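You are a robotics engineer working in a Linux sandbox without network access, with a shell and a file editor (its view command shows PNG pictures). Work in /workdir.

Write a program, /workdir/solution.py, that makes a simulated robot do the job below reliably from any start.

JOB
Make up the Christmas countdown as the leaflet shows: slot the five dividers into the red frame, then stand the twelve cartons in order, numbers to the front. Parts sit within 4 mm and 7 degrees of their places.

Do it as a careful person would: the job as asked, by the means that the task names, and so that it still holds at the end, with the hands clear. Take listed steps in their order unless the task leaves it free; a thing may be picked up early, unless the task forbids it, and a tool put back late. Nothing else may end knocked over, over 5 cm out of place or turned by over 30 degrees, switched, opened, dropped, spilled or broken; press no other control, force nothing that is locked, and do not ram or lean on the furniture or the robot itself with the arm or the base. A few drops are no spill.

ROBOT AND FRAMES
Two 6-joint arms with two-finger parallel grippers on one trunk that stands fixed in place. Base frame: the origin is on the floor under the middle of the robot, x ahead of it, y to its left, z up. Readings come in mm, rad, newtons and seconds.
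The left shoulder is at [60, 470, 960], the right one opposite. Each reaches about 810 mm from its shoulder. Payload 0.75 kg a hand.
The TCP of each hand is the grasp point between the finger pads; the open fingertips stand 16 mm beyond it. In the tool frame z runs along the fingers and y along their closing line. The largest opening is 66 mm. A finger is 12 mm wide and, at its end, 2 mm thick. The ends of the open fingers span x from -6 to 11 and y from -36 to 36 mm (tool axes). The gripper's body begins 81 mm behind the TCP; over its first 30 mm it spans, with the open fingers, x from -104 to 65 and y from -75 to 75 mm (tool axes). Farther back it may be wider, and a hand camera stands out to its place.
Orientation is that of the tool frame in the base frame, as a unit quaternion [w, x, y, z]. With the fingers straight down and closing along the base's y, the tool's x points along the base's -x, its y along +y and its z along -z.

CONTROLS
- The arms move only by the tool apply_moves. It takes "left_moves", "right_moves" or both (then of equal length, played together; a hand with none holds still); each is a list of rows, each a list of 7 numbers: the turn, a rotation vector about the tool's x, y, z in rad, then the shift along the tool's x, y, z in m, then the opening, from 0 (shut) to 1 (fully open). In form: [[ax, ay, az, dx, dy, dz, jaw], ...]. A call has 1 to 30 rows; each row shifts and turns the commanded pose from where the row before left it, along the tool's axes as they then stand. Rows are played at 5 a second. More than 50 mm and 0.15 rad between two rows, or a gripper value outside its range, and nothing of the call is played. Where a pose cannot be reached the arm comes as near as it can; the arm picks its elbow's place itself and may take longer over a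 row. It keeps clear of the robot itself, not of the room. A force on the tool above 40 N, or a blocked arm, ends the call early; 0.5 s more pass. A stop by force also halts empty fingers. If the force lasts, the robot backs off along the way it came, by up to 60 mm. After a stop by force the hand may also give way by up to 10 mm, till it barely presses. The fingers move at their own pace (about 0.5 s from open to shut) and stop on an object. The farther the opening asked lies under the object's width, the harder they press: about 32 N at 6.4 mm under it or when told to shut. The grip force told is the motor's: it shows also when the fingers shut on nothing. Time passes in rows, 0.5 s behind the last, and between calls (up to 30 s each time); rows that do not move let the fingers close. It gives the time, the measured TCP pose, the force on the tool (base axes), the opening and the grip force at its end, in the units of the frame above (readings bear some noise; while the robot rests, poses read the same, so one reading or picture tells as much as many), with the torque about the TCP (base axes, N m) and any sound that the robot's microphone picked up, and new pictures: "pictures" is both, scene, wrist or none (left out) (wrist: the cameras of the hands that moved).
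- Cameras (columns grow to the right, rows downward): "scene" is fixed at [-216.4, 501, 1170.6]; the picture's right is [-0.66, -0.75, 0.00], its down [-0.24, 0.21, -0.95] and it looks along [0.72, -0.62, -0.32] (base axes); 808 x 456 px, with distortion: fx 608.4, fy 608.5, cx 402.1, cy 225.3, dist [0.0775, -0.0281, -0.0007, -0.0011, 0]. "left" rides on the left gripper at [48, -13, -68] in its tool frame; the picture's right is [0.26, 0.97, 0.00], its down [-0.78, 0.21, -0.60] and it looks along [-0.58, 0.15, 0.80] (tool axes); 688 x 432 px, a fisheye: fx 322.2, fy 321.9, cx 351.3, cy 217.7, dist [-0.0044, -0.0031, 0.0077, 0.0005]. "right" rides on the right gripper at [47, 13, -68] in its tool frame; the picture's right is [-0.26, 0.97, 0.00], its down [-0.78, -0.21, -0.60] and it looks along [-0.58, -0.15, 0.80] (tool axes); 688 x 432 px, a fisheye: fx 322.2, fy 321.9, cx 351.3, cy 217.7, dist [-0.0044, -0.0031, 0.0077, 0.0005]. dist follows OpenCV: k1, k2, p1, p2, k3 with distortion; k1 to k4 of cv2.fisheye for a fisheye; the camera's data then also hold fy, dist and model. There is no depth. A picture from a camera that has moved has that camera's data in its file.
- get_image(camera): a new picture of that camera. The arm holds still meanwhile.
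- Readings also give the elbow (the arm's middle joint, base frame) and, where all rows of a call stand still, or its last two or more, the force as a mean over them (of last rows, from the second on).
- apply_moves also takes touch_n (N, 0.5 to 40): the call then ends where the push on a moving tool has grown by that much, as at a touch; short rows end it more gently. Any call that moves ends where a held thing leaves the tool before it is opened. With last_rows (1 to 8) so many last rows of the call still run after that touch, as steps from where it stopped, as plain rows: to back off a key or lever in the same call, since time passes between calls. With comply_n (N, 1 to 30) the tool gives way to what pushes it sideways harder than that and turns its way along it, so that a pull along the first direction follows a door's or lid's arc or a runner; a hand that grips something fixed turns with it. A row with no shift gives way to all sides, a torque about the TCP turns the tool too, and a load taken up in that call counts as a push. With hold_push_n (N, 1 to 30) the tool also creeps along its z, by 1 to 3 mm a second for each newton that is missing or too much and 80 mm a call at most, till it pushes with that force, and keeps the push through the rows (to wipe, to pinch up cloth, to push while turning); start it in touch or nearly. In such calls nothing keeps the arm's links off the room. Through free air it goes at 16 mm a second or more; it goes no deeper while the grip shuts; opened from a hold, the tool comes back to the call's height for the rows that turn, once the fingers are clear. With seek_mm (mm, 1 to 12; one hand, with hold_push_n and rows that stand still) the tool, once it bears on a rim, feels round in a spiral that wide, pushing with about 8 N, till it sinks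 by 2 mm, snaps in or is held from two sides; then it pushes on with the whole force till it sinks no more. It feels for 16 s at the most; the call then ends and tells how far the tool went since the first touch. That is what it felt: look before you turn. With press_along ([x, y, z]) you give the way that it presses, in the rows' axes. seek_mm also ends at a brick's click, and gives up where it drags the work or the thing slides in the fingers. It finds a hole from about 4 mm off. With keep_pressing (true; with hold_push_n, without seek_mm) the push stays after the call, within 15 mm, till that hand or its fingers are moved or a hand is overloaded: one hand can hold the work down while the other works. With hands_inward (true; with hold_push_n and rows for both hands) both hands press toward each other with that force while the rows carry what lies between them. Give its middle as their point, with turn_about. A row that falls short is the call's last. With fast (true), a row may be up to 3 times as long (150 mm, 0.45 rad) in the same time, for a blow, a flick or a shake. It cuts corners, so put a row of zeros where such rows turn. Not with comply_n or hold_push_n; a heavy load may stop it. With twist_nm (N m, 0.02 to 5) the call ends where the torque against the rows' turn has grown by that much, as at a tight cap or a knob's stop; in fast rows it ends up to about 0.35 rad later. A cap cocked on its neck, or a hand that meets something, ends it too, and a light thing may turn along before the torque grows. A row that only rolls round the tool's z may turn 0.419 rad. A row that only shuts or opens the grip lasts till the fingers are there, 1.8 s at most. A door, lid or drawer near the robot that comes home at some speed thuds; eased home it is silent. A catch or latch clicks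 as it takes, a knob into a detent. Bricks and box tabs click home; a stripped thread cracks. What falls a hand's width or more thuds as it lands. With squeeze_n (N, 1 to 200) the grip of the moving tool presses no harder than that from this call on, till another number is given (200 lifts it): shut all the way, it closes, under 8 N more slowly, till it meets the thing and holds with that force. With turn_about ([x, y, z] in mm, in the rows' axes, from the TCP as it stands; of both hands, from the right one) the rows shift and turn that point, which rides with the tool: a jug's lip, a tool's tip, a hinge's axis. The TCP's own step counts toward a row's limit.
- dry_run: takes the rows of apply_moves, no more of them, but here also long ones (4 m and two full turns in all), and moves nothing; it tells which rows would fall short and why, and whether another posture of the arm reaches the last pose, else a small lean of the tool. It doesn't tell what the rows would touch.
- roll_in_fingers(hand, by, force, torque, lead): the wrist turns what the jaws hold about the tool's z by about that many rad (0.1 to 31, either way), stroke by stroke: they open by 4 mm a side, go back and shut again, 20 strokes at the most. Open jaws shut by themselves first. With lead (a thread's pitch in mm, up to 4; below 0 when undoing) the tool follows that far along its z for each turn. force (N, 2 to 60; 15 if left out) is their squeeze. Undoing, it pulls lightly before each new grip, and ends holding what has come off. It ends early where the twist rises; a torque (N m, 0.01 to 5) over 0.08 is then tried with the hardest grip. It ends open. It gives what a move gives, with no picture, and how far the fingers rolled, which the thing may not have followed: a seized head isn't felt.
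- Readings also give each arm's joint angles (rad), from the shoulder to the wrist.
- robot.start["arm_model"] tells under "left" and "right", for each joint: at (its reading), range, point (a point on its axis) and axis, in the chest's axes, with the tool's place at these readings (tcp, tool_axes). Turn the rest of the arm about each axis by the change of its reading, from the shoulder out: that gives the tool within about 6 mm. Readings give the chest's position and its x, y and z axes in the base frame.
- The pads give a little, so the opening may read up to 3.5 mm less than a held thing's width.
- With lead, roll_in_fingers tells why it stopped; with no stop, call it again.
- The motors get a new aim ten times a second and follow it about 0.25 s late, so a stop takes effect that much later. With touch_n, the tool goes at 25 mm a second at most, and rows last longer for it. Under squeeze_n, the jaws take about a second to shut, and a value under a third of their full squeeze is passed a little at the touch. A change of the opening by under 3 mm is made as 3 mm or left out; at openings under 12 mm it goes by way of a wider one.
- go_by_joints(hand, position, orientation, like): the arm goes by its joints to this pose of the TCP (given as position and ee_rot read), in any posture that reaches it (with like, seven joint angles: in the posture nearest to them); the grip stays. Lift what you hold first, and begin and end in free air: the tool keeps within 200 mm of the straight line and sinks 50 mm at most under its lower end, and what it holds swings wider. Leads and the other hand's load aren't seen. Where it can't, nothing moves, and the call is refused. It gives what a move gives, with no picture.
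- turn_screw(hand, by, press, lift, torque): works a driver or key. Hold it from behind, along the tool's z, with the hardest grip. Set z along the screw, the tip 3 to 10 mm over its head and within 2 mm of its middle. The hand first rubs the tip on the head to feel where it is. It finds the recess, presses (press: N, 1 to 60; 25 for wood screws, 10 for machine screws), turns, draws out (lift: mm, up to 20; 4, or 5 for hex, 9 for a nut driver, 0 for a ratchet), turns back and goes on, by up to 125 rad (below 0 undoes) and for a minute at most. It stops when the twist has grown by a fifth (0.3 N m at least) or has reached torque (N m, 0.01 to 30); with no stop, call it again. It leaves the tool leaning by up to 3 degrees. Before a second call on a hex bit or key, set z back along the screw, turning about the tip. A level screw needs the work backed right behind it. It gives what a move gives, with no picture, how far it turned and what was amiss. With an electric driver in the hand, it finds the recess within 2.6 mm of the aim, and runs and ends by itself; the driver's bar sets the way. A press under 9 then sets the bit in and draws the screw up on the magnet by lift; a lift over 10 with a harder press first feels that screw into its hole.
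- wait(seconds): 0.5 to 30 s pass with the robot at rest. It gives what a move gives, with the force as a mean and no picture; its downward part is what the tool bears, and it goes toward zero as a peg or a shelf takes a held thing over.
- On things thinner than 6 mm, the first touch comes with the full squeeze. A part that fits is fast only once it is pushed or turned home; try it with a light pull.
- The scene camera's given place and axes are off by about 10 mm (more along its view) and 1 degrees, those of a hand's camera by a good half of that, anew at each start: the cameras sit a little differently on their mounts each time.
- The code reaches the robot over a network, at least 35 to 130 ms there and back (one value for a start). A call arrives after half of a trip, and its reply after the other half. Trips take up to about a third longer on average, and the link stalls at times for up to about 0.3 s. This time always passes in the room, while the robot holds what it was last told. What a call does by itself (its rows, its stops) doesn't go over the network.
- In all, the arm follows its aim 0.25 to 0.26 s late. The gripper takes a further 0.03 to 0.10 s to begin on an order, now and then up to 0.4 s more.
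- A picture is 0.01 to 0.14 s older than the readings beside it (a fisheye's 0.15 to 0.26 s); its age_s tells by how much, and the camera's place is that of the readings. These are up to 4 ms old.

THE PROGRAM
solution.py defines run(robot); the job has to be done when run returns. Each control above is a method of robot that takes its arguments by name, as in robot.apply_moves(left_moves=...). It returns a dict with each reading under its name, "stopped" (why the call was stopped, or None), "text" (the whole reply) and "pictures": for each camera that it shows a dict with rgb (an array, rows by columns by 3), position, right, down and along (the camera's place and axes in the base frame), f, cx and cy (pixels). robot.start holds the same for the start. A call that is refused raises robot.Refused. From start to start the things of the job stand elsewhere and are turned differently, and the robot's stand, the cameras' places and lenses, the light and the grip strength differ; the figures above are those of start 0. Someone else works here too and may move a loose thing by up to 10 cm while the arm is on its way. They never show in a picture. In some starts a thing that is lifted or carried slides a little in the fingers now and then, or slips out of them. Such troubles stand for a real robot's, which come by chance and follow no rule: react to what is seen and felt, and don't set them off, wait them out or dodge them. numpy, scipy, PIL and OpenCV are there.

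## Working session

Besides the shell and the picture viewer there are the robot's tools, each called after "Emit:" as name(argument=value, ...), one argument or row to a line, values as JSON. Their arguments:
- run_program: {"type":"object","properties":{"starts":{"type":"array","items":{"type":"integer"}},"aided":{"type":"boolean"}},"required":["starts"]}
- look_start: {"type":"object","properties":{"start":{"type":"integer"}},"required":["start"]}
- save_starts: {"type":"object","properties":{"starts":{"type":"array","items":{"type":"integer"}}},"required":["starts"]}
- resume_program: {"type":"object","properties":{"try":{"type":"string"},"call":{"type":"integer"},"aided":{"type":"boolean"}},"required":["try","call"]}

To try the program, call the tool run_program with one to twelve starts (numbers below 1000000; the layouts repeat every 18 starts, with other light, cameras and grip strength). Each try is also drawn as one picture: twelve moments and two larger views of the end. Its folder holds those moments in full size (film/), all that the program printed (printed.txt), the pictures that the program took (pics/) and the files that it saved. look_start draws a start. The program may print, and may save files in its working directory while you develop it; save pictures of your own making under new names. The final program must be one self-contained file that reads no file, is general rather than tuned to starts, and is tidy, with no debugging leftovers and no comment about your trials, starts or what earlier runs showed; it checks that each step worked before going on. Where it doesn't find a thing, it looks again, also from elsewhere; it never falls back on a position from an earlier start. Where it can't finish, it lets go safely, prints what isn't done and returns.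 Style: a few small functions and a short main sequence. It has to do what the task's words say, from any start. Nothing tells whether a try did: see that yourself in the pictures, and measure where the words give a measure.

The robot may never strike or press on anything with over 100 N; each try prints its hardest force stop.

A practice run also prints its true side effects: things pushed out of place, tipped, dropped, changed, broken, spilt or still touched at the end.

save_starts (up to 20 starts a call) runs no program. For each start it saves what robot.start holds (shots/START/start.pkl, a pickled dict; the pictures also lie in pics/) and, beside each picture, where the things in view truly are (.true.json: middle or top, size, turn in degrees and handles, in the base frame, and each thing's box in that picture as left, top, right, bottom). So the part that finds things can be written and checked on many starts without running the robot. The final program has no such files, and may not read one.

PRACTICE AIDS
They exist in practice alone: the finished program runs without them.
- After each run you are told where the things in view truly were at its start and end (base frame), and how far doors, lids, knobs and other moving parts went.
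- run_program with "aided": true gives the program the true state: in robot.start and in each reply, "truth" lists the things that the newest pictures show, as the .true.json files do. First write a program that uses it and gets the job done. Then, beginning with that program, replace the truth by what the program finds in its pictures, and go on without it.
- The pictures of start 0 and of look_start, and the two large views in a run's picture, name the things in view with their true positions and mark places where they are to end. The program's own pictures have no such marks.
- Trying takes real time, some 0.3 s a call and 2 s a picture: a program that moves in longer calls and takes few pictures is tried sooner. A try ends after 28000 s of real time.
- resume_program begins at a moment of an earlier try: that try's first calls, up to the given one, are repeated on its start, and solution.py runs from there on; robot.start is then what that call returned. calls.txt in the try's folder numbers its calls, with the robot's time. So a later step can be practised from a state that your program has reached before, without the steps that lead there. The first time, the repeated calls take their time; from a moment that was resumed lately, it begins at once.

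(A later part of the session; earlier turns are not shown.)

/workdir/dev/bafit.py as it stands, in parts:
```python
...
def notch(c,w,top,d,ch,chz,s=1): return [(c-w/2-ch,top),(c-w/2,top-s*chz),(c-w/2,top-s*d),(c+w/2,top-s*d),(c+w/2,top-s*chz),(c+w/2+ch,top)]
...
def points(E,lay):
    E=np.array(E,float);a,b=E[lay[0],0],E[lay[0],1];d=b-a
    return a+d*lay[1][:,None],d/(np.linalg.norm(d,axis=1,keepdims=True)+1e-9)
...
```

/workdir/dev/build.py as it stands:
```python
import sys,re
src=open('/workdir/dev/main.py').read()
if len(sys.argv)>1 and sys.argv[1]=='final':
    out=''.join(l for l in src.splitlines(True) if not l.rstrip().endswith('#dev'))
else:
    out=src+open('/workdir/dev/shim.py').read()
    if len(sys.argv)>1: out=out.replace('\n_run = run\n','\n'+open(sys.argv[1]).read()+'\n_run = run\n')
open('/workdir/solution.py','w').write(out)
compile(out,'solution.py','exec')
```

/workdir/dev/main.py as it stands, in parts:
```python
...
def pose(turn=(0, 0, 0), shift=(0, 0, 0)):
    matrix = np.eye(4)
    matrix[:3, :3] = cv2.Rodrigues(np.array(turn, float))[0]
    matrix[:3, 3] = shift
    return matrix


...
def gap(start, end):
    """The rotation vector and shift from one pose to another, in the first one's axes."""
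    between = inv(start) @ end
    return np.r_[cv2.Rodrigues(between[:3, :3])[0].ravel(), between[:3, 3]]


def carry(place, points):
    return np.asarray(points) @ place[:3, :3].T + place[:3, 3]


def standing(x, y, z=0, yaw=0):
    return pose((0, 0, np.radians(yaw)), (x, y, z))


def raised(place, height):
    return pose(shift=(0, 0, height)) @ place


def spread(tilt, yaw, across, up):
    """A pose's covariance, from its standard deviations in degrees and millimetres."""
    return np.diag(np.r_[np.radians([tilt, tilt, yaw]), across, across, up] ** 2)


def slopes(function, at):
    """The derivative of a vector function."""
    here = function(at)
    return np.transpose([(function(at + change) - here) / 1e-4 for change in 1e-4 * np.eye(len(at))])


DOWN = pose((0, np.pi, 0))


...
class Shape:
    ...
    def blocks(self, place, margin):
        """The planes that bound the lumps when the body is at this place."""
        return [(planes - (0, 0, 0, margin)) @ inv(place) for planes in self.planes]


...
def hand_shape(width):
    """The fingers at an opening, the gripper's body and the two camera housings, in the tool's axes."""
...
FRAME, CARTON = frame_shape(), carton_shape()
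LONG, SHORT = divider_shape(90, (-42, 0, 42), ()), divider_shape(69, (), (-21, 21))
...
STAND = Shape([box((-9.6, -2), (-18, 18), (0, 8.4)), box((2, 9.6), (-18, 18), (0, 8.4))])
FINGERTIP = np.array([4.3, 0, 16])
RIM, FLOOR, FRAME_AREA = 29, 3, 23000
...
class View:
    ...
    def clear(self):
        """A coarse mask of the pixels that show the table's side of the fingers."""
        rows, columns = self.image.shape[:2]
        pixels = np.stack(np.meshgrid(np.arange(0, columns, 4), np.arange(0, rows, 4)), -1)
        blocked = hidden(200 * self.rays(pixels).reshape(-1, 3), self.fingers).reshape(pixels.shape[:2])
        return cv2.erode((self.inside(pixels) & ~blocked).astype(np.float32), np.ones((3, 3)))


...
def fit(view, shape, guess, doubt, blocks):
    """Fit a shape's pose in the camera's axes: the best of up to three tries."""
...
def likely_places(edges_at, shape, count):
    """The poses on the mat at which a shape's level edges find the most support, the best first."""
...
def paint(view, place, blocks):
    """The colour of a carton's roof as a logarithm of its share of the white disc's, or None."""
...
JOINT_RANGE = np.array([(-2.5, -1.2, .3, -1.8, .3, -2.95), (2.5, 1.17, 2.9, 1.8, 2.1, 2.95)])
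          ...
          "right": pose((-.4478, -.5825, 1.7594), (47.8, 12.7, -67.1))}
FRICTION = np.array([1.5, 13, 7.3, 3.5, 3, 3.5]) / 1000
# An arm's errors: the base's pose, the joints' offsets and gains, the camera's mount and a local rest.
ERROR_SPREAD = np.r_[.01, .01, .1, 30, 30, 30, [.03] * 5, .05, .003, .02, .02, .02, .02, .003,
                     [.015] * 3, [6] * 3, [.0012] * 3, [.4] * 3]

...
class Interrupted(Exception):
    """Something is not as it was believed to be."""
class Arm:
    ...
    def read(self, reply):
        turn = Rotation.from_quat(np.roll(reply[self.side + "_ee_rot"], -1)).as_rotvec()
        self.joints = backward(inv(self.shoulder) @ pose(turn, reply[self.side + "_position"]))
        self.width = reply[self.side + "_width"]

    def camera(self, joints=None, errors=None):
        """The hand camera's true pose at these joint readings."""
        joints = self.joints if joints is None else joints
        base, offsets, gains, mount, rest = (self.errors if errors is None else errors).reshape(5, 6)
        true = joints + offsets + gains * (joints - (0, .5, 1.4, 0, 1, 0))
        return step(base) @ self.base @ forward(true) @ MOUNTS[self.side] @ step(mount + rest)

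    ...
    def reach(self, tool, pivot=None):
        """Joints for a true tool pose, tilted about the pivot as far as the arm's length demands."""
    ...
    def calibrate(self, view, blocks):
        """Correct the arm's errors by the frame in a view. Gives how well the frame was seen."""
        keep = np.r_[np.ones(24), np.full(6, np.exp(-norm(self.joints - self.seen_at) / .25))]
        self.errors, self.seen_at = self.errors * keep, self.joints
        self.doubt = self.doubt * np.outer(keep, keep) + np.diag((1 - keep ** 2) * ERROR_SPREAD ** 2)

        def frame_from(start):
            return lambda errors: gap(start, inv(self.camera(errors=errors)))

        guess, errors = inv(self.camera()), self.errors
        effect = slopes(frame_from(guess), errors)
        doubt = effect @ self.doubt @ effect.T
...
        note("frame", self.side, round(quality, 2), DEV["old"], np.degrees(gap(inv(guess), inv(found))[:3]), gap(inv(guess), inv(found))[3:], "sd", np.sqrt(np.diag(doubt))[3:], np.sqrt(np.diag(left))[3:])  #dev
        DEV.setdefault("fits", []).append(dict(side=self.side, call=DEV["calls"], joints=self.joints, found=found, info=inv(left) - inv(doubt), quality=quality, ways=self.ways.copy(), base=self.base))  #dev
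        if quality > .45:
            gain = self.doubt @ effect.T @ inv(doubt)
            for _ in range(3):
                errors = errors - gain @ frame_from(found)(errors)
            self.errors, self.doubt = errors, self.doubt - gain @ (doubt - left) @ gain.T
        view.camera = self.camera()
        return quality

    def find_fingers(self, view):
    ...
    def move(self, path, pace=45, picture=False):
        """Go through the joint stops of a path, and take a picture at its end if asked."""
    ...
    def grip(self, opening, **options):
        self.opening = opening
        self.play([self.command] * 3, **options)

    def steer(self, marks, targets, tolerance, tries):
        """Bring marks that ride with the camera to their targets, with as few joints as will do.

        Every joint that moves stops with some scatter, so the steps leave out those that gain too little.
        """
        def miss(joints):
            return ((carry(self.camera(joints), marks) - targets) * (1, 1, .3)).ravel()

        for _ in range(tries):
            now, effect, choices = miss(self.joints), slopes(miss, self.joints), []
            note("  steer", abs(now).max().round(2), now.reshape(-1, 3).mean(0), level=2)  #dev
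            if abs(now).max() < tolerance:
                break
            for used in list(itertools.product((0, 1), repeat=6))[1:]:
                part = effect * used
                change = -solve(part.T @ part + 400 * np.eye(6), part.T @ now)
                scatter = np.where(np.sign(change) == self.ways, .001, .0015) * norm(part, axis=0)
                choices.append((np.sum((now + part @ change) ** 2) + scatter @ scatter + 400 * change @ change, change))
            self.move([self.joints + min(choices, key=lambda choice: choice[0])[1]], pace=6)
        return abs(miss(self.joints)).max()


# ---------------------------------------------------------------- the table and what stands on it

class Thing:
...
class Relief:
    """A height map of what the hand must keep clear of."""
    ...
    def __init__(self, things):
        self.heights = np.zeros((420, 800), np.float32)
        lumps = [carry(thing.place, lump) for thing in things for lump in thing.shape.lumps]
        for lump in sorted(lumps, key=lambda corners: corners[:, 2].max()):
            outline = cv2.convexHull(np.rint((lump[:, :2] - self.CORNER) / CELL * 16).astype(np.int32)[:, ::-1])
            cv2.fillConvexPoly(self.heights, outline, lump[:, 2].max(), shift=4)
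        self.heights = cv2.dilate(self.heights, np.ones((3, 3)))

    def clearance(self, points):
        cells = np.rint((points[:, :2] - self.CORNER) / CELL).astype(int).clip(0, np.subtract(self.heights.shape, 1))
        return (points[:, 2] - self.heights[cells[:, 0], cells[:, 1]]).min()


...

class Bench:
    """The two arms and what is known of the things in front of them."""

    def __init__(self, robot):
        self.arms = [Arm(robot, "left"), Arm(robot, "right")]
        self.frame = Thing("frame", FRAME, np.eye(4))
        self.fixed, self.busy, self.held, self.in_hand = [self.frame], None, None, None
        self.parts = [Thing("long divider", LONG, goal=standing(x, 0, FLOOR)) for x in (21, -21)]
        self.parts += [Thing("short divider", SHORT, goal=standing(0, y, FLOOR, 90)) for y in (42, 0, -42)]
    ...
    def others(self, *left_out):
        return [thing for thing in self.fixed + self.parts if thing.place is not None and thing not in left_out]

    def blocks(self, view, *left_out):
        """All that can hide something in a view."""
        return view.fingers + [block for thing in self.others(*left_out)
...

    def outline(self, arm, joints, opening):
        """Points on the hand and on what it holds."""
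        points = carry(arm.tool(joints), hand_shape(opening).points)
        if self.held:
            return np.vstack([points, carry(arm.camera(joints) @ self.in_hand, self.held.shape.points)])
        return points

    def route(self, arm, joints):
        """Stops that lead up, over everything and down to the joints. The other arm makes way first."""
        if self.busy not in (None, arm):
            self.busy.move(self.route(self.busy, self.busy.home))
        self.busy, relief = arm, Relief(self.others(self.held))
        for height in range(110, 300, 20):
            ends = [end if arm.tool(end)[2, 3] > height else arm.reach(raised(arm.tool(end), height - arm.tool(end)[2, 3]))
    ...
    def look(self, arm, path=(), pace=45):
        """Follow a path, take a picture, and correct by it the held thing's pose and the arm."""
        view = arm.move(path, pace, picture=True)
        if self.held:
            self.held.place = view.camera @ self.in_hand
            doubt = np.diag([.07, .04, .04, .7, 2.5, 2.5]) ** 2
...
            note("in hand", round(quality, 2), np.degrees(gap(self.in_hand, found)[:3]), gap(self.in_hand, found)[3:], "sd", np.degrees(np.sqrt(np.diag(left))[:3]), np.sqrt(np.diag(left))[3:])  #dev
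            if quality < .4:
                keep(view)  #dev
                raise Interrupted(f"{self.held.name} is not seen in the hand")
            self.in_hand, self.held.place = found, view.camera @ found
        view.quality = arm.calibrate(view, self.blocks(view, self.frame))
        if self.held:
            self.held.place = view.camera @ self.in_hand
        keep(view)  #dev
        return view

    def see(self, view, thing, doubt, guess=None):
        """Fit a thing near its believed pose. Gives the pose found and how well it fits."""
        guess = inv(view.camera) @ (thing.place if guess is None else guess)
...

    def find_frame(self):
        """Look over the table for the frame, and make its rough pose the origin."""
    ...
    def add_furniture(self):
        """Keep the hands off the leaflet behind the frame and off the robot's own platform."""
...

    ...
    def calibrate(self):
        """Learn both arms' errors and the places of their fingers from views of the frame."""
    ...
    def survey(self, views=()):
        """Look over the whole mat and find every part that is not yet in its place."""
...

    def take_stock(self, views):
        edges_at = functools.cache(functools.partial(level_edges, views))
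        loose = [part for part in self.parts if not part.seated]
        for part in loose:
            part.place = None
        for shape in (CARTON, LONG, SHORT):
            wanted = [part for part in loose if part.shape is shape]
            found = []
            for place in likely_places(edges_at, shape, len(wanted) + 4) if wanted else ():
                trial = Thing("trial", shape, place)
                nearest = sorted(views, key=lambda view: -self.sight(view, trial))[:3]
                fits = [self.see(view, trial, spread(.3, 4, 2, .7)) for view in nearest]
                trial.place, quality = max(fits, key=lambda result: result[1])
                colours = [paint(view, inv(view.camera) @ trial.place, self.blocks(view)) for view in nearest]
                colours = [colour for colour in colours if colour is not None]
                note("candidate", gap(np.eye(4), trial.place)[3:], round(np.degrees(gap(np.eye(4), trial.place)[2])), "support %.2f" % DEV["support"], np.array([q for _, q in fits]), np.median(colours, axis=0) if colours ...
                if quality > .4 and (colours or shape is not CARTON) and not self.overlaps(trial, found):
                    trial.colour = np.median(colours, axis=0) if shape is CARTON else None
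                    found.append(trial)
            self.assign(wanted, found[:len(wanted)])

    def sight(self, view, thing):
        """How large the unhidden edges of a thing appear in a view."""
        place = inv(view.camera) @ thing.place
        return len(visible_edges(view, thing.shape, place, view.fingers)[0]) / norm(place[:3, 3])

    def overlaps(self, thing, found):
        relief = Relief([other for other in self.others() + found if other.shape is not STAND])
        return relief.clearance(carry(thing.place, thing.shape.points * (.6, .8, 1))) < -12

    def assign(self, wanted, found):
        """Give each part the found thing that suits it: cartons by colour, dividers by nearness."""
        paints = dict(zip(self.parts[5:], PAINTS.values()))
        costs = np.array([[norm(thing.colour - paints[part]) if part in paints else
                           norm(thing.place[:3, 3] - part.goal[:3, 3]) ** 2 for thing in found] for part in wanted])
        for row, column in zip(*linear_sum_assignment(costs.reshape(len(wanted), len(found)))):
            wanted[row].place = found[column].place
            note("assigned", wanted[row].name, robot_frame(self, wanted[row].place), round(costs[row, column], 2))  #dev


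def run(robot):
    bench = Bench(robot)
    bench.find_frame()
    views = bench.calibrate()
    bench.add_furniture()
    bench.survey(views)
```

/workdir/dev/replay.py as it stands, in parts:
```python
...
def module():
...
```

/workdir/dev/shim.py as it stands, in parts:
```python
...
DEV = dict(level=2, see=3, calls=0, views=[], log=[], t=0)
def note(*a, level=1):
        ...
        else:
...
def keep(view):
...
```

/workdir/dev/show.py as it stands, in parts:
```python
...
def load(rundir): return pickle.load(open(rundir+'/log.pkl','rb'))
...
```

```bash
cd /workdir && python - <<'E'
s=open('dev/main.py').read()
def rep(a,b,n=1):
    global s
    assert s.count(a)>=1,a
    s=s.replace(a,b)
def between(a,b,new):
    global s
    i=s.index(a); j=s.index(b,i); s=s[:i]+new+s[j:]
rep('''def slopes(''','''def about(point, doubt):
    """A pose's covariance whose turns are about a point, as one about the origin."""
    lever = np.eye(6)
    lever[3:, :3] = np.cross(np.eye(3), point)
    return lever @ doubt @ lever.T


def slopes(''')
rep('''DOWN = pose((0, np.pi, 0))
''','''DOWN, HALF_TURN = pose((0, np.pi, 0)), standing(0, 0, 0, 180)
''')
rep("[.0012] * 3, [.4] * 3]","[.002] * 3, [.6] * 3]")
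between("        guess, errors = inv(self.camera()), self.errors","        view.camera = self.camera()",'''        guess, errors = inv(self.camera()), self.errors
        effect = slopes(frame_from(guess), errors)
        for widening in (1, 9):
            doubt = widening * effect @ self.doubt @ effect.T
            quality, found, left = fit(view, FRAME, guess, doubt, blocks)
            note("frame", self.side, widening, round(quality, 2), DEV["old"], np.degrees(gap(inv(guess), inv(found))[:3]), gap(inv(guess), inv(found))[3:], "sd", np.sqrt(np.diag(doubt))[3:], np.sqrt(np.diag(left))[3:])  #dev
            if quality > .4 + .01 * widening:
                DEV.setdefault("fits", []).append(dict(side=self.side, call=DEV["calls"], joints=self.joints, found=found, info=inv(left) - inv(doubt), quality=quality, ways=self.ways.copy(), base=self.base))  #dev
                gain = widening * self.doubt @ effect.T @ inv(doubt)
                for _ in range(3):
                    errors = errors - gain @ frame_from(found)(errors)
                self.errors, self.doubt = errors, widening * self.doubt - gain @ (doubt - left) @ gain.T
                break
''')
between("    def steer(self","# ---------------------------------------------------------------- the table",'''    def steer(self, marks, joints, tolerance):
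        """Bring marks that ride with the camera to where these joints would, moving as few joints as will do.

        Every joint that moves stops with some scatter, so the steps leave out those that gain too little.
        A miss along the way that the shoulder alone would take the marks counts for less.
        """
        targets = carry(self.camera(joints), marks)
        way = carry(self.camera(joints + SHOULDER / 1000), marks) - targets

        def miss(joints):
            off = carry(self.camera(joints), marks) - targets
            return (off - off[:, 2:] * (way / way[:, 2:] - (0, 0, .3))).ravel()

        for _ in range(8):
            now, effect, choices = miss(self.joints), slopes(miss, self.joints), []
            note("  steer", abs(now).max().round(2), now.reshape(-1, 3).mean(0), level=2)  #dev
            if abs(now).max() < tolerance:
                break
            for used in list(itertools.product((0, 1), repeat=6))[1:]:
                part = effect * used
                change = -solve(part.T @ part + 400 * np.eye(6), part.T @ now)
                scatter = np.where(np.sign(change) == self.ways, .001, .0015) * norm(part, axis=0)
                choices.append((np.sum((now + part @ change) ** 2) + scatter @ scatter + 400 * change @ change, change))
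            self.move([self.joints + min(choices, key=lambda choice: choice[0])[1]], pace=6)


''')
rep("FRICTION = np.array","SHOULDER = np.eye(6)[1]\nFRICTION = np.array")
rep('''        self.heights = cv2.dilate(self.heights, np.ones((3, 3)))
''','''        for drop in (0, 4, 4, 4):
            self.heights = np.maximum(self.heights, cv2.dilate(self.heights, np.ones((3, 3))) - drop)
''')
rep('''class Bench:''','''def pinch(shape, lean, along, depth=None):
    """The tool's pose, in a thing's axes, on its upper edge; the hand leans along that edge."""
    depth = 9 - 5 * abs(np.sin(lean)) if depth is None else depth
    tip = standing(0, along, shape.points[:, 2].max() - depth, -90)
    return tip @ pose((0, -lean, 0)) @ DOWN @ pose(shift=-FINGERTIP)


PINCHES = {shape: [(np.radians(lean), along) for lean in range(-35, 56, 10) for along in places]
           for shape, places in [(CARTON, (-9, 0, 9)), (LONG, (-21, 21)), (SHORT, (-8, 0, 8, 40))]}
# The heights of a part's foot at which it meets the frame's rim or a notch.
GATES = {CARTON: (RIM,), LONG: (RIM, 15.8), SHORT: (RIM, 15.8)}
# A way to hold a thing: its cost, the pose taken for the thing, and the pinch.
Hold = collections.namedtuple("Hold", "cost arm place pinch")


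class Bench:''')
between("        if self.held:\n            self.held.place = view.camera @ self.in_hand\n            doubt","        view.quality =",'''        if self.held:
            tip = carry(inv(self.in_hand) @ arm.fingers, FINGERTIP)
            doubt = about(tip, np.diag([.08, .03, .03, .5, 2.5, 2.5]) ** 2)
            quality, found, left = fit(view, self.held.shape, self.in_hand, doubt, self.blocks(view, self.held))
            note("in hand", round(quality, 2), DEV["old"], np.degrees(gap(self.in_hand, found)[:3]), gap(self.in_hand, found)[3:], "sd", np.degrees(np.sqrt(np.diag(left))[:3]), np.sqrt(np.diag(left))[3:])  #dev
            if quality < .2:
                keep(view)  #dev
                raise Interrupted(f"{self.held.name} is not seen in the hand")
            self.in_hand, self.held.place = found, view.camera @ found
''')
between("    def take_stock(self, views):","    def sight(",'''    def take_stock(self, views):
        edges_at = functools.cache(functools.partial(level_edges, views))
        loose = [part for part in self.parts if not part.seated]
        for part in loose:
            part.place = None
        for shape in (CARTON, LONG, SHORT):
            wanted = [part for part in loose if part.shape is shape]
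            places = likely_places(edges_at, shape, len(wanted) + 5) if wanted else ()
            trials = [self.examine(Thing("trial", shape, place), views) for place in places]
            found = []
            for trial in sorted(trials, key=lambda trial: -trial.quality):
                if trial.quality > .3 and len(found) < len(wanted) and not self.overlaps(trial, found):
                    found.append(trial)
            self.assign(wanted, found)

    def examine(self, trial, views):
        """Fit a supposed thing in the views that show it best, and note how well it fits and its colour."""
        nearest = sorted(views, key=lambda view: -self.sight(view, trial))[:5]
        fits = [self.see(view, trial, spread(.3, 4, 2, .7)) for view in nearest[:3]]
        trial.place = max(fits, key=lambda result: result[1])[0]
        trial.quality = np.mean([quality for _, quality in fits])
        if trial.shape is CARTON:
            colours = [paint(view, inv(view.camera) @ trial.place, self.blocks(view)) for view in nearest]
            colours = sorted((colour for colour in colours if colour is not None), key=sum)
            trial.colour = np.mean(colours[:2], axis=0) if colours else np.full(3, -.6)
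        note("candidate", gap(np.eye(4), trial.place)[3:], round(np.degrees(gap(np.eye(4), trial.place)[2])), np.array([q for _, q in fits]), trial.colour if trial.shape is CARTON else "")  #dev
        return trial

''')
between("def run(robot):","    bench.survey(views)\n",'''    def holds(self, thing, place, twists=(0,)):
        """For each arm and pinch, the best way to hold a thing at a place, turned either way round."""
        relief = Relief(self.others(thing))

        def weigh(arm, grasp, turn):
            turned = place @ standing(0, 0, 0, turn)
            tool = turned @ pinch(thing.shape, *grasp)
            joints = arm.reach(tool, carry(tool, FINGERTIP))
            reached = arm.tool(joints)
            tilt = np.degrees(norm(gap(tool, reached)[:3]))
            room = min(relief.clearance(carry(reached, hand_shape(width).points)) for width in (3, 22))
            spare = min(*(joints - JOINT_RANGE[0]), *(JOINT_RANGE[1] - joints))
            cost = tilt ** 2 + 2 * max(0, 7 - room) ** 2 + 2000 * max(0, .15 - spare) ** 2 + 8 * (grasp[0] - .3) ** 2
            cost += abs(grasp[1]) / 10 + (((turn + 90) % 180 - 90) / 6) ** 2
            return Hold(cost + 1000 * (room < 0 or spare < 0 or tilt > 16), arm, turned, grasp)

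        return [min((weigh(arm, grasp, half + twist) for half in (0, 180) for twist in twists), key=lambda hold: hold.cost)
                for arm in self.arms for grasp in PINCHES[thing.shape]]

    def plan(self, thing):
        """How to take a thing, and how to set it down: in its place, or on the way there for a new grip."""
        def transfer(starts, ends):
            return min(((start.cost + end.cost, start, end) for start, end in zip(starts, ends)), key=lambda way: way[0])

        starts = self.holds(thing, thing.place, (0, 25, -25) if thing.shape is CARTON else (0,))
        ends = self.holds(thing, thing.goal)
        ways, relief = [transfer(starts, ends)], Relief(self.others(thing))
        if thing.shape is CARTON and ways[0][0] > min(end.cost for end in ends) + 30:
            for x, y in itertools.product((-110, -180), (-110, -60, 60, 110)):
                if relief.clearance(carry(standing(x, y), CARTON.points * (1.5, 1.5, 0))) >= 0:
                    stops = self.holds(thing, standing(x, y))
                    cost, start, end = transfer(starts, stops)
                    ways.append((cost + transfer(stops, ends)[0] + 20, start, end))
        cost, start, end = min(ways, key=lambda way: way[0])
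        note("plan", thing.name, start.arm.side, "lean %.0f along %d" % (np.degrees(start.pinch[0]), start.pinch[1]), "cost %.0f (%.0f + %.0f) direct %.0f" % (cost, start.cost, end.cost, ways[0][0]), "to", end.place[:3, 3], "twist %.0f" % np.degrees(norm(gap(thing.place, start.place)[:3])))  #dev
        if cost > 1000:
            raise Interrupted(f"no way is seen to move {thing.name}")
        return start, end

    def pick(self, thing, hold):
        """Look at a thing from above, pinch it and lift it clear."""
        arm, grasp = hold.arm, inv(thing.place) @ hold.place @ pinch(thing.shape, *hold.pinch)

        def over(height):
            tool = raised(thing.place @ grasp, height)
            return arm.reach(tool, carry(tool, FINGERTIP))

        arm.opening = 66
        view = self.look(arm, self.route(arm, over(90 - carry(thing.place @ grasp, FINGERTIP)[2])))
        place, quality = self.see(view, thing, spread(.5, 4, 3, 1))
        if quality < .3:
            raise Interrupted(f"{thing.name} is not where it was")
        thing.place, arm.opening = place, 22
        arm.move([over(15)])
        tips = carry(arm.fingers, FINGERTIP + np.array([(0, 10, 0), (0, -10, 0), (0, 0, -20)]))
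        arm.steer(tips, over(15), 2)
        arm.move([over(0)], pace=10)
        arm.steer(tips, over(0), 1)
        arm.grip(0)
        held = inv(hold.place) @ arm.tool() if False else pinch(thing.shape, *hold.pinch) @ inv(grasp) @ inv(thing.place) @ arm.tool()
        _, along, height = carry(held, FINGERTIP)
        lean = np.arctan2(-held[1, 2], -held[2, 2])
        self.held = thing
        self.in_hand = arm.fingers @ inv(pinch(thing.shape, lean, along, thing.shape.points[:, 2].max() - height))
        note("pinched", arm.width, "lean %.1f along %.1f height %.1f lateral %.1f" % (np.degrees(lean), along, height, _))  #dev
        arm.move([over(14)], pace=10)

    def put(self, hold):
        """Lower the held thing to a place, through the gates of the frame if the place is in it, and let go."""
        arm, thing, place = hold.arm, self.held, hold.place
        gates = GATES[thing.shape] if place[2, 3] else ()
        foot = thing.shape.points[thing.shape.points[:, 2] == 0].max(0) * np.array([(1, 1, 0), (-1, -1, 0), (1, -1, 0)])

        def foot_at(height):
            pivot = np.r_[place[:2, 3], max(height, (height + RIM) / 2) if gates else height]
            return arm.reach(raised(place, height - place[2, 3]) @ inv(self.in_hand) @ arm.fingers, pivot)

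        def lowest(joints):
            return carry(arm.camera(joints) @ self.in_hand, thing.shape.points)[:, 2].min()

        def slid(joints, height):
            return joints + SHOULDER * (height - lowest(joints)) * .01 / (lowest(joints + .01 * SHOULDER) - lowest(joints))

        self.look(arm, self.route(arm, foot_at(75 if thing.shape is CARTON else 55)))
        if gates:
            self.look(arm, [slid(foot_at(RIM), RIM + 8)], pace=15)
        for gate in gates:
            arm.move([slid(foot_at(gate), gate + 4)], pace=6)
            arm.steer(carry(self.in_hand, foot), slid(foot_at(gate), gate + 3), .5)
            arm.move([slid(arm.joints, gate - 6)], pace=4)
            note("gate", gate, "lowest %.1f" % lowest(arm.joints), gap(place, arm.camera() @ self.in_hand)[3:], np.degrees(gap(place, arm.camera() @ self.in_hand)[:3]))  #dev
        dip = RIM - lowest(foot_at(RIM))
        end = place[2, 3] + dip
        if thing.shape is CARTON and gates:
            end = max(end, RIM + dip - 2.2 * 18 / (dip + .1))
        arm.move([foot_at(end)], pace=6)
        note("down", end, "lowest %.1f" % lowest(arm.joints), gap(place, arm.camera() @ self.in_hand)[3:], np.degrees(gap(place, arm.camera() @ self.in_hand)[:3]))  #dev
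        self.look(arm)  #dev
        note("down", end, "lowest %.1f" % lowest(arm.joints), gap(place, arm.camera() @ self.in_hand)[3:], np.degrees(gap(place, arm.camera() @ self.in_hand)[:3]))  #dev
        arm.grip(16)
        self.held, thing.place = None, place
        tool = arm.tool()
        arm.move([arm.reach(raised(tool, 14))], pace=10)
        arm.opening = 66
        view = self.look(arm, [arm.reach(raised(tool, 95 - carry(tool, FINGERTIP)[2]))])
        thing.place, quality = self.see(view, thing, spread(2, 2, 1, 2))
        off = gap(place, thing.place)
        note("RESULT", thing.name, round(quality, 2), off[3:], np.degrees(off[:3]))  #dev
        if quality < .2:
            raise Interrupted(f"{thing.name} is not seen where it was put")
        thing.seated = bool(gates) and norm(off[3:]) < 3 and norm(off[:3]) < np.radians(5)


def run(robot):
    bench = Bench(robot)
    bench.find_frame()
    views = bench.calibrate()
    bench.add_furniture()
''')
s=s.rstrip()+'''
    bench.fixed += [Thing("stand", STAND, part.place) for part in bench.parts[:5] if part.place is not None]
    DEV["see"] = 1  #dev
    for part in bench.parts:
        for _ in range(4):
            if not part.seated:
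                start, end = bench.plan(part)
                bench.pick(part, start)
                bench.put(end)
'''
s=s.replace("held = inv(hold.place) @ arm.tool() if False else pinch","held = pinch")
s=s.replace('''round(costs[row, column], 2))  #dev


    def holds''','''round(costs[row, column], 2))  #dev

    def holds''')
open('dev/main.py','w').write(s)
E
python dev/build.py && cd dev && cat > t17.py <<'E'
import replay,numpy as np,time,sys
m=replay.module(); m.DEV['level']=1
# planner on ideal layouts
class R:
    start={'chest position':[0,0,960],'left_joint angles':0,'right_joint angles':0}
    def go_by_joints(s,hand,position,orientation,like): return {hand+'_ee_rot':orientation,hand+'_position':position,hand+'_width':66}
spots={1:(60,-300),2:(-25,150),3:(-25,-225),4:(60,225),5:(60,-150),6:(-25,300),7:(60,150),8:(-25,-300),9:(-25,225),10:(-25,-150),11:(60,300),12:(60,-225)}
for cx,cy in [(563,80),(563,-20),(463,-70)]:
    print('layout',cx,cy)
    b=m.Bench(R())
    for a in b.arms: a.base=m.pose(shift=(-cx,-cy,-746))@a.shoulder
    b.add_furniture()
    for p,xy in zip(b.parts,[(-130,0),(-185,0),(-120,225),(-180,225),(-140,-225)]+[spots[k] for k in range(1,13)]): p.place=m.standing(*xy)
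    b.fixed+=[m.Thing('stand',m.STAND,p.place) for p in b.parts[:5]]
    t=time.time()
    for p in b.parts:
        for _ in range(3):
            s,e=b.plan(p); p.place=e.place
            if e.place[2,3]: break
    print(time.time()-t)
E
python t17.py
```

```text
layout 563 80
[0 0] plan long divider left lean 35 along 21 cost 20 (3 + 18) direct 20 to [21.  0.  3.] twist 0
[0 0] plan long divider left lean 25 along 21 cost 4 (2 + 2) direct 4 to [-21.   0.   3.] twist 0
[0 0] plan short divider left lean 15 along 0 cost 0 (0 + 0) direct 0 to [ 0. 42.  3.] twist 0
[0 0] plan short divider left lean 25 along 0 cost 0 (0 + 0) direct 0 to [0. 0. 3.] twist 0
[0 0] plan short divider left lean 35 along 40 cost 31 (25 + 6) direct 31 to [  0. -42.   3.] twist 0
[0 0] plan carton 1 (red) right lean 35 along 0 cost 28 (2 + 1) direct 3138 to [-110. -110.    0.] twist 180
[0 0] plan carton 1 (red) left lean 35 along 9 cost 5 (2 + 4) direct 5 to [42. 63.  3.] twist 180
[0 0] plan carton 2 (cream) left lean 45 along -9 cost 44 (3 + 41) direct 44 to [42. 21.  3.] twist 0
[0 0] plan carton 3 (green) right lean 15 along 0 cost 277 (0 + 0) direct 1989 to [-180. -110.    0.] twist 180
[0 0] plan carton 3 (green) left lean 15 along 9 cost 256 (1 + 256) direct 256 to [ 42. -21.   3.] twist 180
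[0 0] plan carton 4 (pink) left lean 35 along 0 cost 1273 (1 + 1272) direct 1273 to [ 42. -63.   3.] twist 0Traceback (most recent call last):
  File "/workdir/dev/t17.py", line 18, in <module>
    s,e=b.plan(p); p.place=e.place
        ~~~~~~^^^
  File "/workdir/solution.py", line 898, in plan
    raise Interrupted(f"no way is seen to move {thing.name}")
sol.Interrupted: no way is seen to move carton 4 (pink)
```

```bash
cd /workdir/dev && cat > t18.py <<'E'
exec(open('t17.py').read().split("for cx,cy")[0])
cx,cy,k=map(int,sys.argv[1:4])
b=m.Bench(R())
for a in b.arms: a.base=m.pose(shift=(-cx,-cy,-746))@a.shoulder
b.add_furniture()
for p,xy in zip(b.parts,[(-130,0),(-185,0),(-120,225),(-180,225),(-140,-225)]+[spots[k] for k in range(1,13)]): p.place=m.standing(*xy)
for p in b.parts[:4+k]: p.place=p.goal
th=b.parts[4+k]; relief=m.Relief(b.others(th))
for arm in b.arms:
  for g in m.PINCHES[th.shape]:
    if g[0]<.4: continue
    t=th.goal@m.standing(0,0,0,0 if arm.sign>0 else 180)@m.pinch(th.shape,*g); q=arm.reach(t,m.carry(t,m.FINGERTIP)); r=arm.tool(q)
    out=[]
    for w in (3,22):
        P=m.carry(r,m.hand_shape(w).points); c=[relief.clearance(p[None]) for p in P]; i=np.argmin(c); out+=[round(c[i],1),m.hand_shape(w).points[i]]
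    print(arm.side,round(np.degrees(g[0])),g[1],np.degrees(m.gap(th.goal,r@np.linalg.inv(t)@th.goal)[:3]),q,*out)
E
python t18.py 563 80 3; python t18.py 563 80 4
```

```text
left 25 -9 [ -6.46 -10.08  -0.  ] [-0.55  1.19  0.5  -0.43  1.05  1.2 ] 19.2 [ 17.62   5.25 -22.18] 27.7 [ 17.62 -14.75 -22.18]
left 25 0 [-5.59 -8.95 -0.  ] [-0.53  1.18  0.5  -0.43  1.08  1.2 ] 11.0 [14.29 -3.75 -6.91] 17.8 [13.18 12.75 -1.82]
left 25 9 [-4.77 -7.85 -0.  ] [-0.52  1.18  0.5  -0.42  1.11  1.2 ] -0.1 [12.07 -2.75  3.27] 13.4 [ 11.7  -18.27   3.92]
left 35 -9 [-3.76 -6.54 -0.  ] [-0.5   1.21  0.5  -0.61  1.07  1.31] 15.4 [ 16.51  -4.75 -17.09] 23.9 [ 68.   0. -74.]
left 35 0 [-2.98 -5.34 -0.  ] [-0.49  1.2   0.5  -0.61  1.1   1.3 ] 9.4 [14.29 -3.75 -6.91] 19.0 [14.29 13.25 -6.91]
left 35 9 [-2.26 -4.18 -0.  ] [-0.48  1.2   0.5  -0.6   1.13  1.29] -0.9 [12.07 -2.75  3.27] 9.7 [ 11.7  -18.27   3.92]
left 45 -9 [-1.54 -3.14 -0.  ] [-0.46  1.24  0.5  -0.8   1.09  1.4 ] 8.7 [ 16.51   4.75 -17.09] 10.2 [ 68.   0. -74.]
left 45 0 [-0.86 -1.82 -0.  ] [-0.45  1.23  0.5  -0.79  1.12  1.39] 3.2 [14.29 -3.75 -6.91] 14.9 [ 14.29 -13.25  -6.91]
left 45 9 [-0.24 -0.53 -0.  ] [-0.43  1.23  0.5  -0.78  1.15  1.38] -2.0 [12.07 -2.75  3.27] 9.6 [ 11.7  -18.27   3.92]
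left 55 -9 [0. 0. 0.] [-0.42  1.27  0.51 -0.99  1.11  1.5 ] -5.5 [ 68.   0. -74.] -5.5 [ 68.   0. -74.]
left 55 0 [0. 0. 0.] [-0.41  1.24  0.58 -1.    1.1   1.54] 0.1 [14.29 -3.75 -6.91] 6.5 [ 68.    10.18 -74.  ]
left 55 9 [0. 0. 0.] [-0.4   1.21  0.63 -1.02  1.09  1.58] -4.0 [12.07 -2.75  3.27] 8.0 [ 11.7  -18.27   3.92]
right 25 -9 [ 24.38 -29.     0.07] [ 0.69  1.29  0.5   0.73  0.52 -1.49] 10.2 [ 68.   28.  -92.2] 10.2 [ 68.   28.  -92.2]
right 25 0 [ 22.31 -26.98   0.05] [ 0.68  1.28  0.5   0.66  0.57 -1.42] 13.1 [ 68.  28. -87.] 13.1 [ 68.  28. -87.]
right 25 9 [ 20.44 -25.15   0.04] [ 0.67  1.26  0.5   0.62  0.63 -1.37] 18.3 [ 68.  28. -87.] 18.3 [ 68.  28. -87.]
right 35 -9 [ 21.37 -28.13   0.13] [ 0.65  1.32  0.5   1.03  0.56 -1.78] 7.5 [ 68.  -28.  -81.8] 7.5 [ 68.  -28.  -81.8]
right 35 0 [ 19.18 -25.57   0.09] [ 0.64  1.3   0.5   0.94  0.61 -1.67] 6.3 [ 68.   -25.45 -74.  ] 6.3 [ 68.   -25.45 -74.  ]
right 35 9 [ 17.24 -23.34   0.06] [ 0.63  1.29  0.5   0.87  0.65 -1.6 ] 9.4 [ 68.   -25.45 -74.  ] 9.4 [ 68.   -25.45 -74.  ]
right 45 -9 [ 19.47 -30.41   0.34] [ 0.62  1.36  0.5   1.36  0.61 -2.12] -11.4 [  36.     55.35 -110.  ] -11.4 [  36.     55.35 -110.  ]
right 45 0 [ 16.99 -26.36   0.18] [ 0.61  1.34  0.5   1.23  0.65 -1.96] -10.5 [ 68.   -15.27 -74.  ] -10.5 [ 68.   -15.27 -74.  ]
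right 45 9 [ 14.87 -23.21   0.11] [ 0.6   1.32  0.5   1.13  0.69 -1.84] -5.1 [ 68.   -20.36 -74.  ] -5.1 [ 68.   -20.36 -74.  ]
right 55 -9 [ 15.56 -42.27   2.06] [ 0.61  1.41  0.5   1.65  0.66 -2.59] -47.8 [  36.     75.48 -110.  ] -47.8 [  36.     75.48 -110.  ]
right 55 0 [ 14.91 -33.05   0.71] [ 0.59  1.39  0.5   1.52  0.7  -2.34] -29.0 [  36.     65.42 -110.  ] -29.0 [  36.     65.42 -110.  ]
right 55 9 [ 13.   -26.97   0.3 ] [ 0.57  1.37  0.5   1.41  0.73 -2.15] -21.6 [ 68.   -10.18 -74.  ] -21.6 [ 68.   -10.18 -74.  ]
left 25 -9 [-11.23 -15.69  -0.  ] [-0.6   1.21  0.5  -0.47  0.9   1.23] 16.4 [ 17.62   5.25 -22.18] 23.6 [ 16.51  14.25 -17.09]
left 25 0 [-10.11 -14.43  -0.  ] [-0.59  1.2   0.5  -0.46  0.93  1.22] 10.1 [ 15.4    4.25 -12.  ] 17.4 [13.18 12.75 -1.82]
left 25 9 [ -9.03 -13.2   -0.  ] [-0.58  1.2   0.5  -0.45  0.97  1.21] -1.5 [12.07 -2.75  3.27] 8.3 [ 12.07 -12.25   3.27]
left 35 -9 [ -8.18 -12.59  -0.  ] [-0.56  1.23  0.5  -0.67  0.91  1.36] 10.2 [ 16.51   4.75 -17.09] 16.2 [ 68.     5.09 -74.  ]
left 35 0 [ -7.11 -11.22  -0.  ] [-0.55  1.22  0.5  -0.65  0.95  1.35] 4.7 [14.29  3.75 -6.91] 13.4 [ 14.29 -13.25  -6.91]
left 35 9 [-6.11 -9.89 -0.  ] [-0.53  1.22  0.5  -0.64  0.98  1.33] -2.2 [12.07 -2.75  3.27] 6.9 [ 11.7  -18.27   3.92]
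left 45 -9 [-5.65 -9.98 -0.  ] [-0.52  1.26  0.5  -0.86  0.94  1.5 ] 2.1 [ 68.   0. -74.] 2.1 [ 68.   0. -74.]
left 45 0 [-4.63 -8.41 -0.  ] [-0.51  1.25  0.5  -0.84  0.97  1.47] 1.1 [14.29 -3.75 -6.91] 4.1 [ 68.   0. -74.]
left 45 9 [-3.69 -6.9  -0.  ] [-0.5   1.25  0.5  -0.83  1.    1.45] -3.3 [12.07 -2.75  3.27] 6.0 [ 68.   0. -74.]
left 55 -9 [-3.63 -8.09 -0.  ] [-0.49  1.3   0.5  -1.06  0.96  1.63] -13.1 [ 68.    -5.09 -74.  ] -13.1 [ 68.    -5.09 -74.  ]
left 55 0 [-2.66 -6.14 -0.  ] [-0.47  1.29  0.5  -1.04  1.    1.6 ] -11.1 [ 68.    -5.09 -74.  ] -11.1 [ 68.    -5.09 -74.  ]
left 55 9 [-1.8 -4.3 -0. ] [-0.46  1.29  0.5  -1.02  1.03  1.56] -9.3 [ 68.    -5.09 -74.  ] -9.3 [ 68.    -5.09 -74.  ]
right 25 -9 [ 16.13 -20.88   0.02] [ 0.64  1.24  0.5   0.53  0.75 -1.29] 20.0 [ 36.    50.32 -72.  ] 20.0 [ 36.    50.32 -72.  ]
right 25 0 [ 14.72 -19.43   0.01] [ 0.63  1.23  0.5   0.51  0.79 -1.27] 23.6 [ 36.    50.32 -72.  ] 23.3 [11.7  18.27  3.92]
right 25 9 [ 13.4  -18.04   0.01] [ 0.62  1.22  0.5   0.49  0.83 -1.25] 24.6 [10.74  6.66  8.75] 21.7 [10.74 16.16  8.75]
right 35 -9 [ 12.93 -18.36   0.02] [ 0.6   1.26  0.5   0.75  0.77 -1.46] 12.6 [ 36.    55.35 -72.  ] 12.6 [ 36.    55.35 -72.  ]
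right 35 0 [ 11.56 -16.72   0.01] [ 0.59  1.25  0.5   0.72  0.81 -1.43] 15.1 [ 36.    60.39 -72.  ] 15.1 [ 36.    60.39 -72.  ]
right 35 9 [ 10.28 -15.16   0.01] [ 0.58  1.24  0.5   0.7   0.85 -1.4 ] 18.8 [ 36.    60.39 -72.  ] 18.8 [ 36.    60.39 -72.  ]
right 45 -9 [ 10.42 -16.79   0.02] [ 0.57  1.29  0.5   0.98  0.8  -1.65] 1.5 [ 68.   -20.36 -74.  ] 1.5 [ 68.   -20.36 -74.  ]
right 45 0 [  8.99 -14.81   0.01] [ 0.55  1.28  0.5   0.94  0.84 -1.6 ] 7.1 [ 36.    60.39 -72.  ] 7.1 [ 36.    60.39 -72.  ]
right 45 9 [  7.69 -12.98   0.01] [ 0.54  1.27  0.5   0.91  0.87 -1.56] 11.2 [ 36.    60.39 -72.  ] 11.2 [ 36.    60.39 -72.  ]
right 55 -9 [  8.42 -17.03   0.04] [ 0.54  1.33  0.5   1.21  0.83 -1.85] -13.9 [ 68.   -15.27 -74.  ] -13.9 [ 68.   -15.27 -74.  ]
right 55 0 [  6.95 -14.32   0.02] [ 0.52  1.32  0.5   1.16  0.87 -1.78] -9.1 [ 68.   -10.18 -74.  ] -9.1 [ 68.   -10.18 -74.  ]
right 55 9 [  5.63 -11.9    0.01] [ 0.51  1.31  0.5   1.12  0.9  -1.72] -0.3 [ 36.    65.42 -72.  ] -0.3 [ 36.    65.42 -72.  ]
```

```bash
cd /workdir && python -c "
import pickle
s=pickle.load(open('shots/0/start.pkl','rb'))
for side in ('left','right'):
    for j in s['arm_model'][side]['joints'] if isinstance(s['arm_model'][side],dict) and 'joints' in s['arm_model'][side] else [s['arm_model'][side]]: print(side,j)
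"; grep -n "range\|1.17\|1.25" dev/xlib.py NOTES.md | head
```

```text
left {'at': [0.8868, 0.18117, 0.0, 1.35071, 0.00087, 1.62612, 0.88279], 'range': [[-3.05433, 3.05433], [-1.81514, 1.22173], [0.0, 0.0], [0.03491, 3.10669], [-3.05433, 3.05433], [-1.8326, 2.19911], [-3.05433, 3.05433]], 'point': [[60.0, 470.0, -48.1], [60.0, 470.0, 0.0], [60.0, 470.0, 0.0], [131.2, 382.7, 284.4], [257.5, 227.8, 292.2], [320.6, 150.4, 296.1], [319.5, 151.7, 191.3]], 'axis': [[0.0, 0.0, -1.0], [0.775, 0.6319, 0.0], [0.0, 0.0, 0.0], [0.775, 0.6319, 0.0], [-0.6315, 0.7744, -0.039], [0.775, 0.6319, -0.0009], [0.011, -0.0121, 0.9999]], 'slides': [False, False, False, False, False, False, False], 'tcp': [318.5, 152.8, 96.3], 'tool_axes': [[-0.9999, 0.0032, 0.0103], [0.0033, 0.9999, 0.012], [-0.0102, 0.0121, -0.9999]]}
right {'at': [-0.73129, 0.06266, 0.0, 1.78425, -0.0007, 1.32191, -0.7292], 'range': [[-3.05433, 3.05433], [-1.81514, 1.22173], [0.0, 0.0], [0.03491, 3.10669], [-3.05433, 3.05433], [-1.8326, 2.19911], [-3.05433, 3.05433]], 'point': [[60.0, -470.0, -48.0], [60.0, -470.0, 0.0], [60.0, -470.0, 0.0], [118.2, -522.2, 295.7], [261.4, -650.7, 241.2], [333.0, -715.0, 213.9], [330.9, -713.1, 109.2]], 'axis': [[0.0, 0.0, 1.0], [0.6679, 0.7443, 0.0], [0.0, 0.0, 0.0], [0.6679, 0.7443, 0.0], [0.7161, -0.6426, -0.2725], [0.6677, 0.7444, -0.0006], [-0.0206, 0.0177, -0.9996]], 'slides': [False, False, False, False, False, False, False], 'tcp': [329.0, -711.5, 14.3], 'tool_axes': [[-0.9998, 0.0026, 0.0198], [0.003, 0.9998, 0.0176], [-0.0198, 0.0177, -0.9996]]}
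dev/xlib.py:19:    for i in range(n):
dev/xlib.py:72:        for i in range(1,n+1):
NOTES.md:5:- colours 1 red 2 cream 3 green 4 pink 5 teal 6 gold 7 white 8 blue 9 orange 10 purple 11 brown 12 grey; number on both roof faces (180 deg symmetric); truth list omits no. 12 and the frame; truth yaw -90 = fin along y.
```

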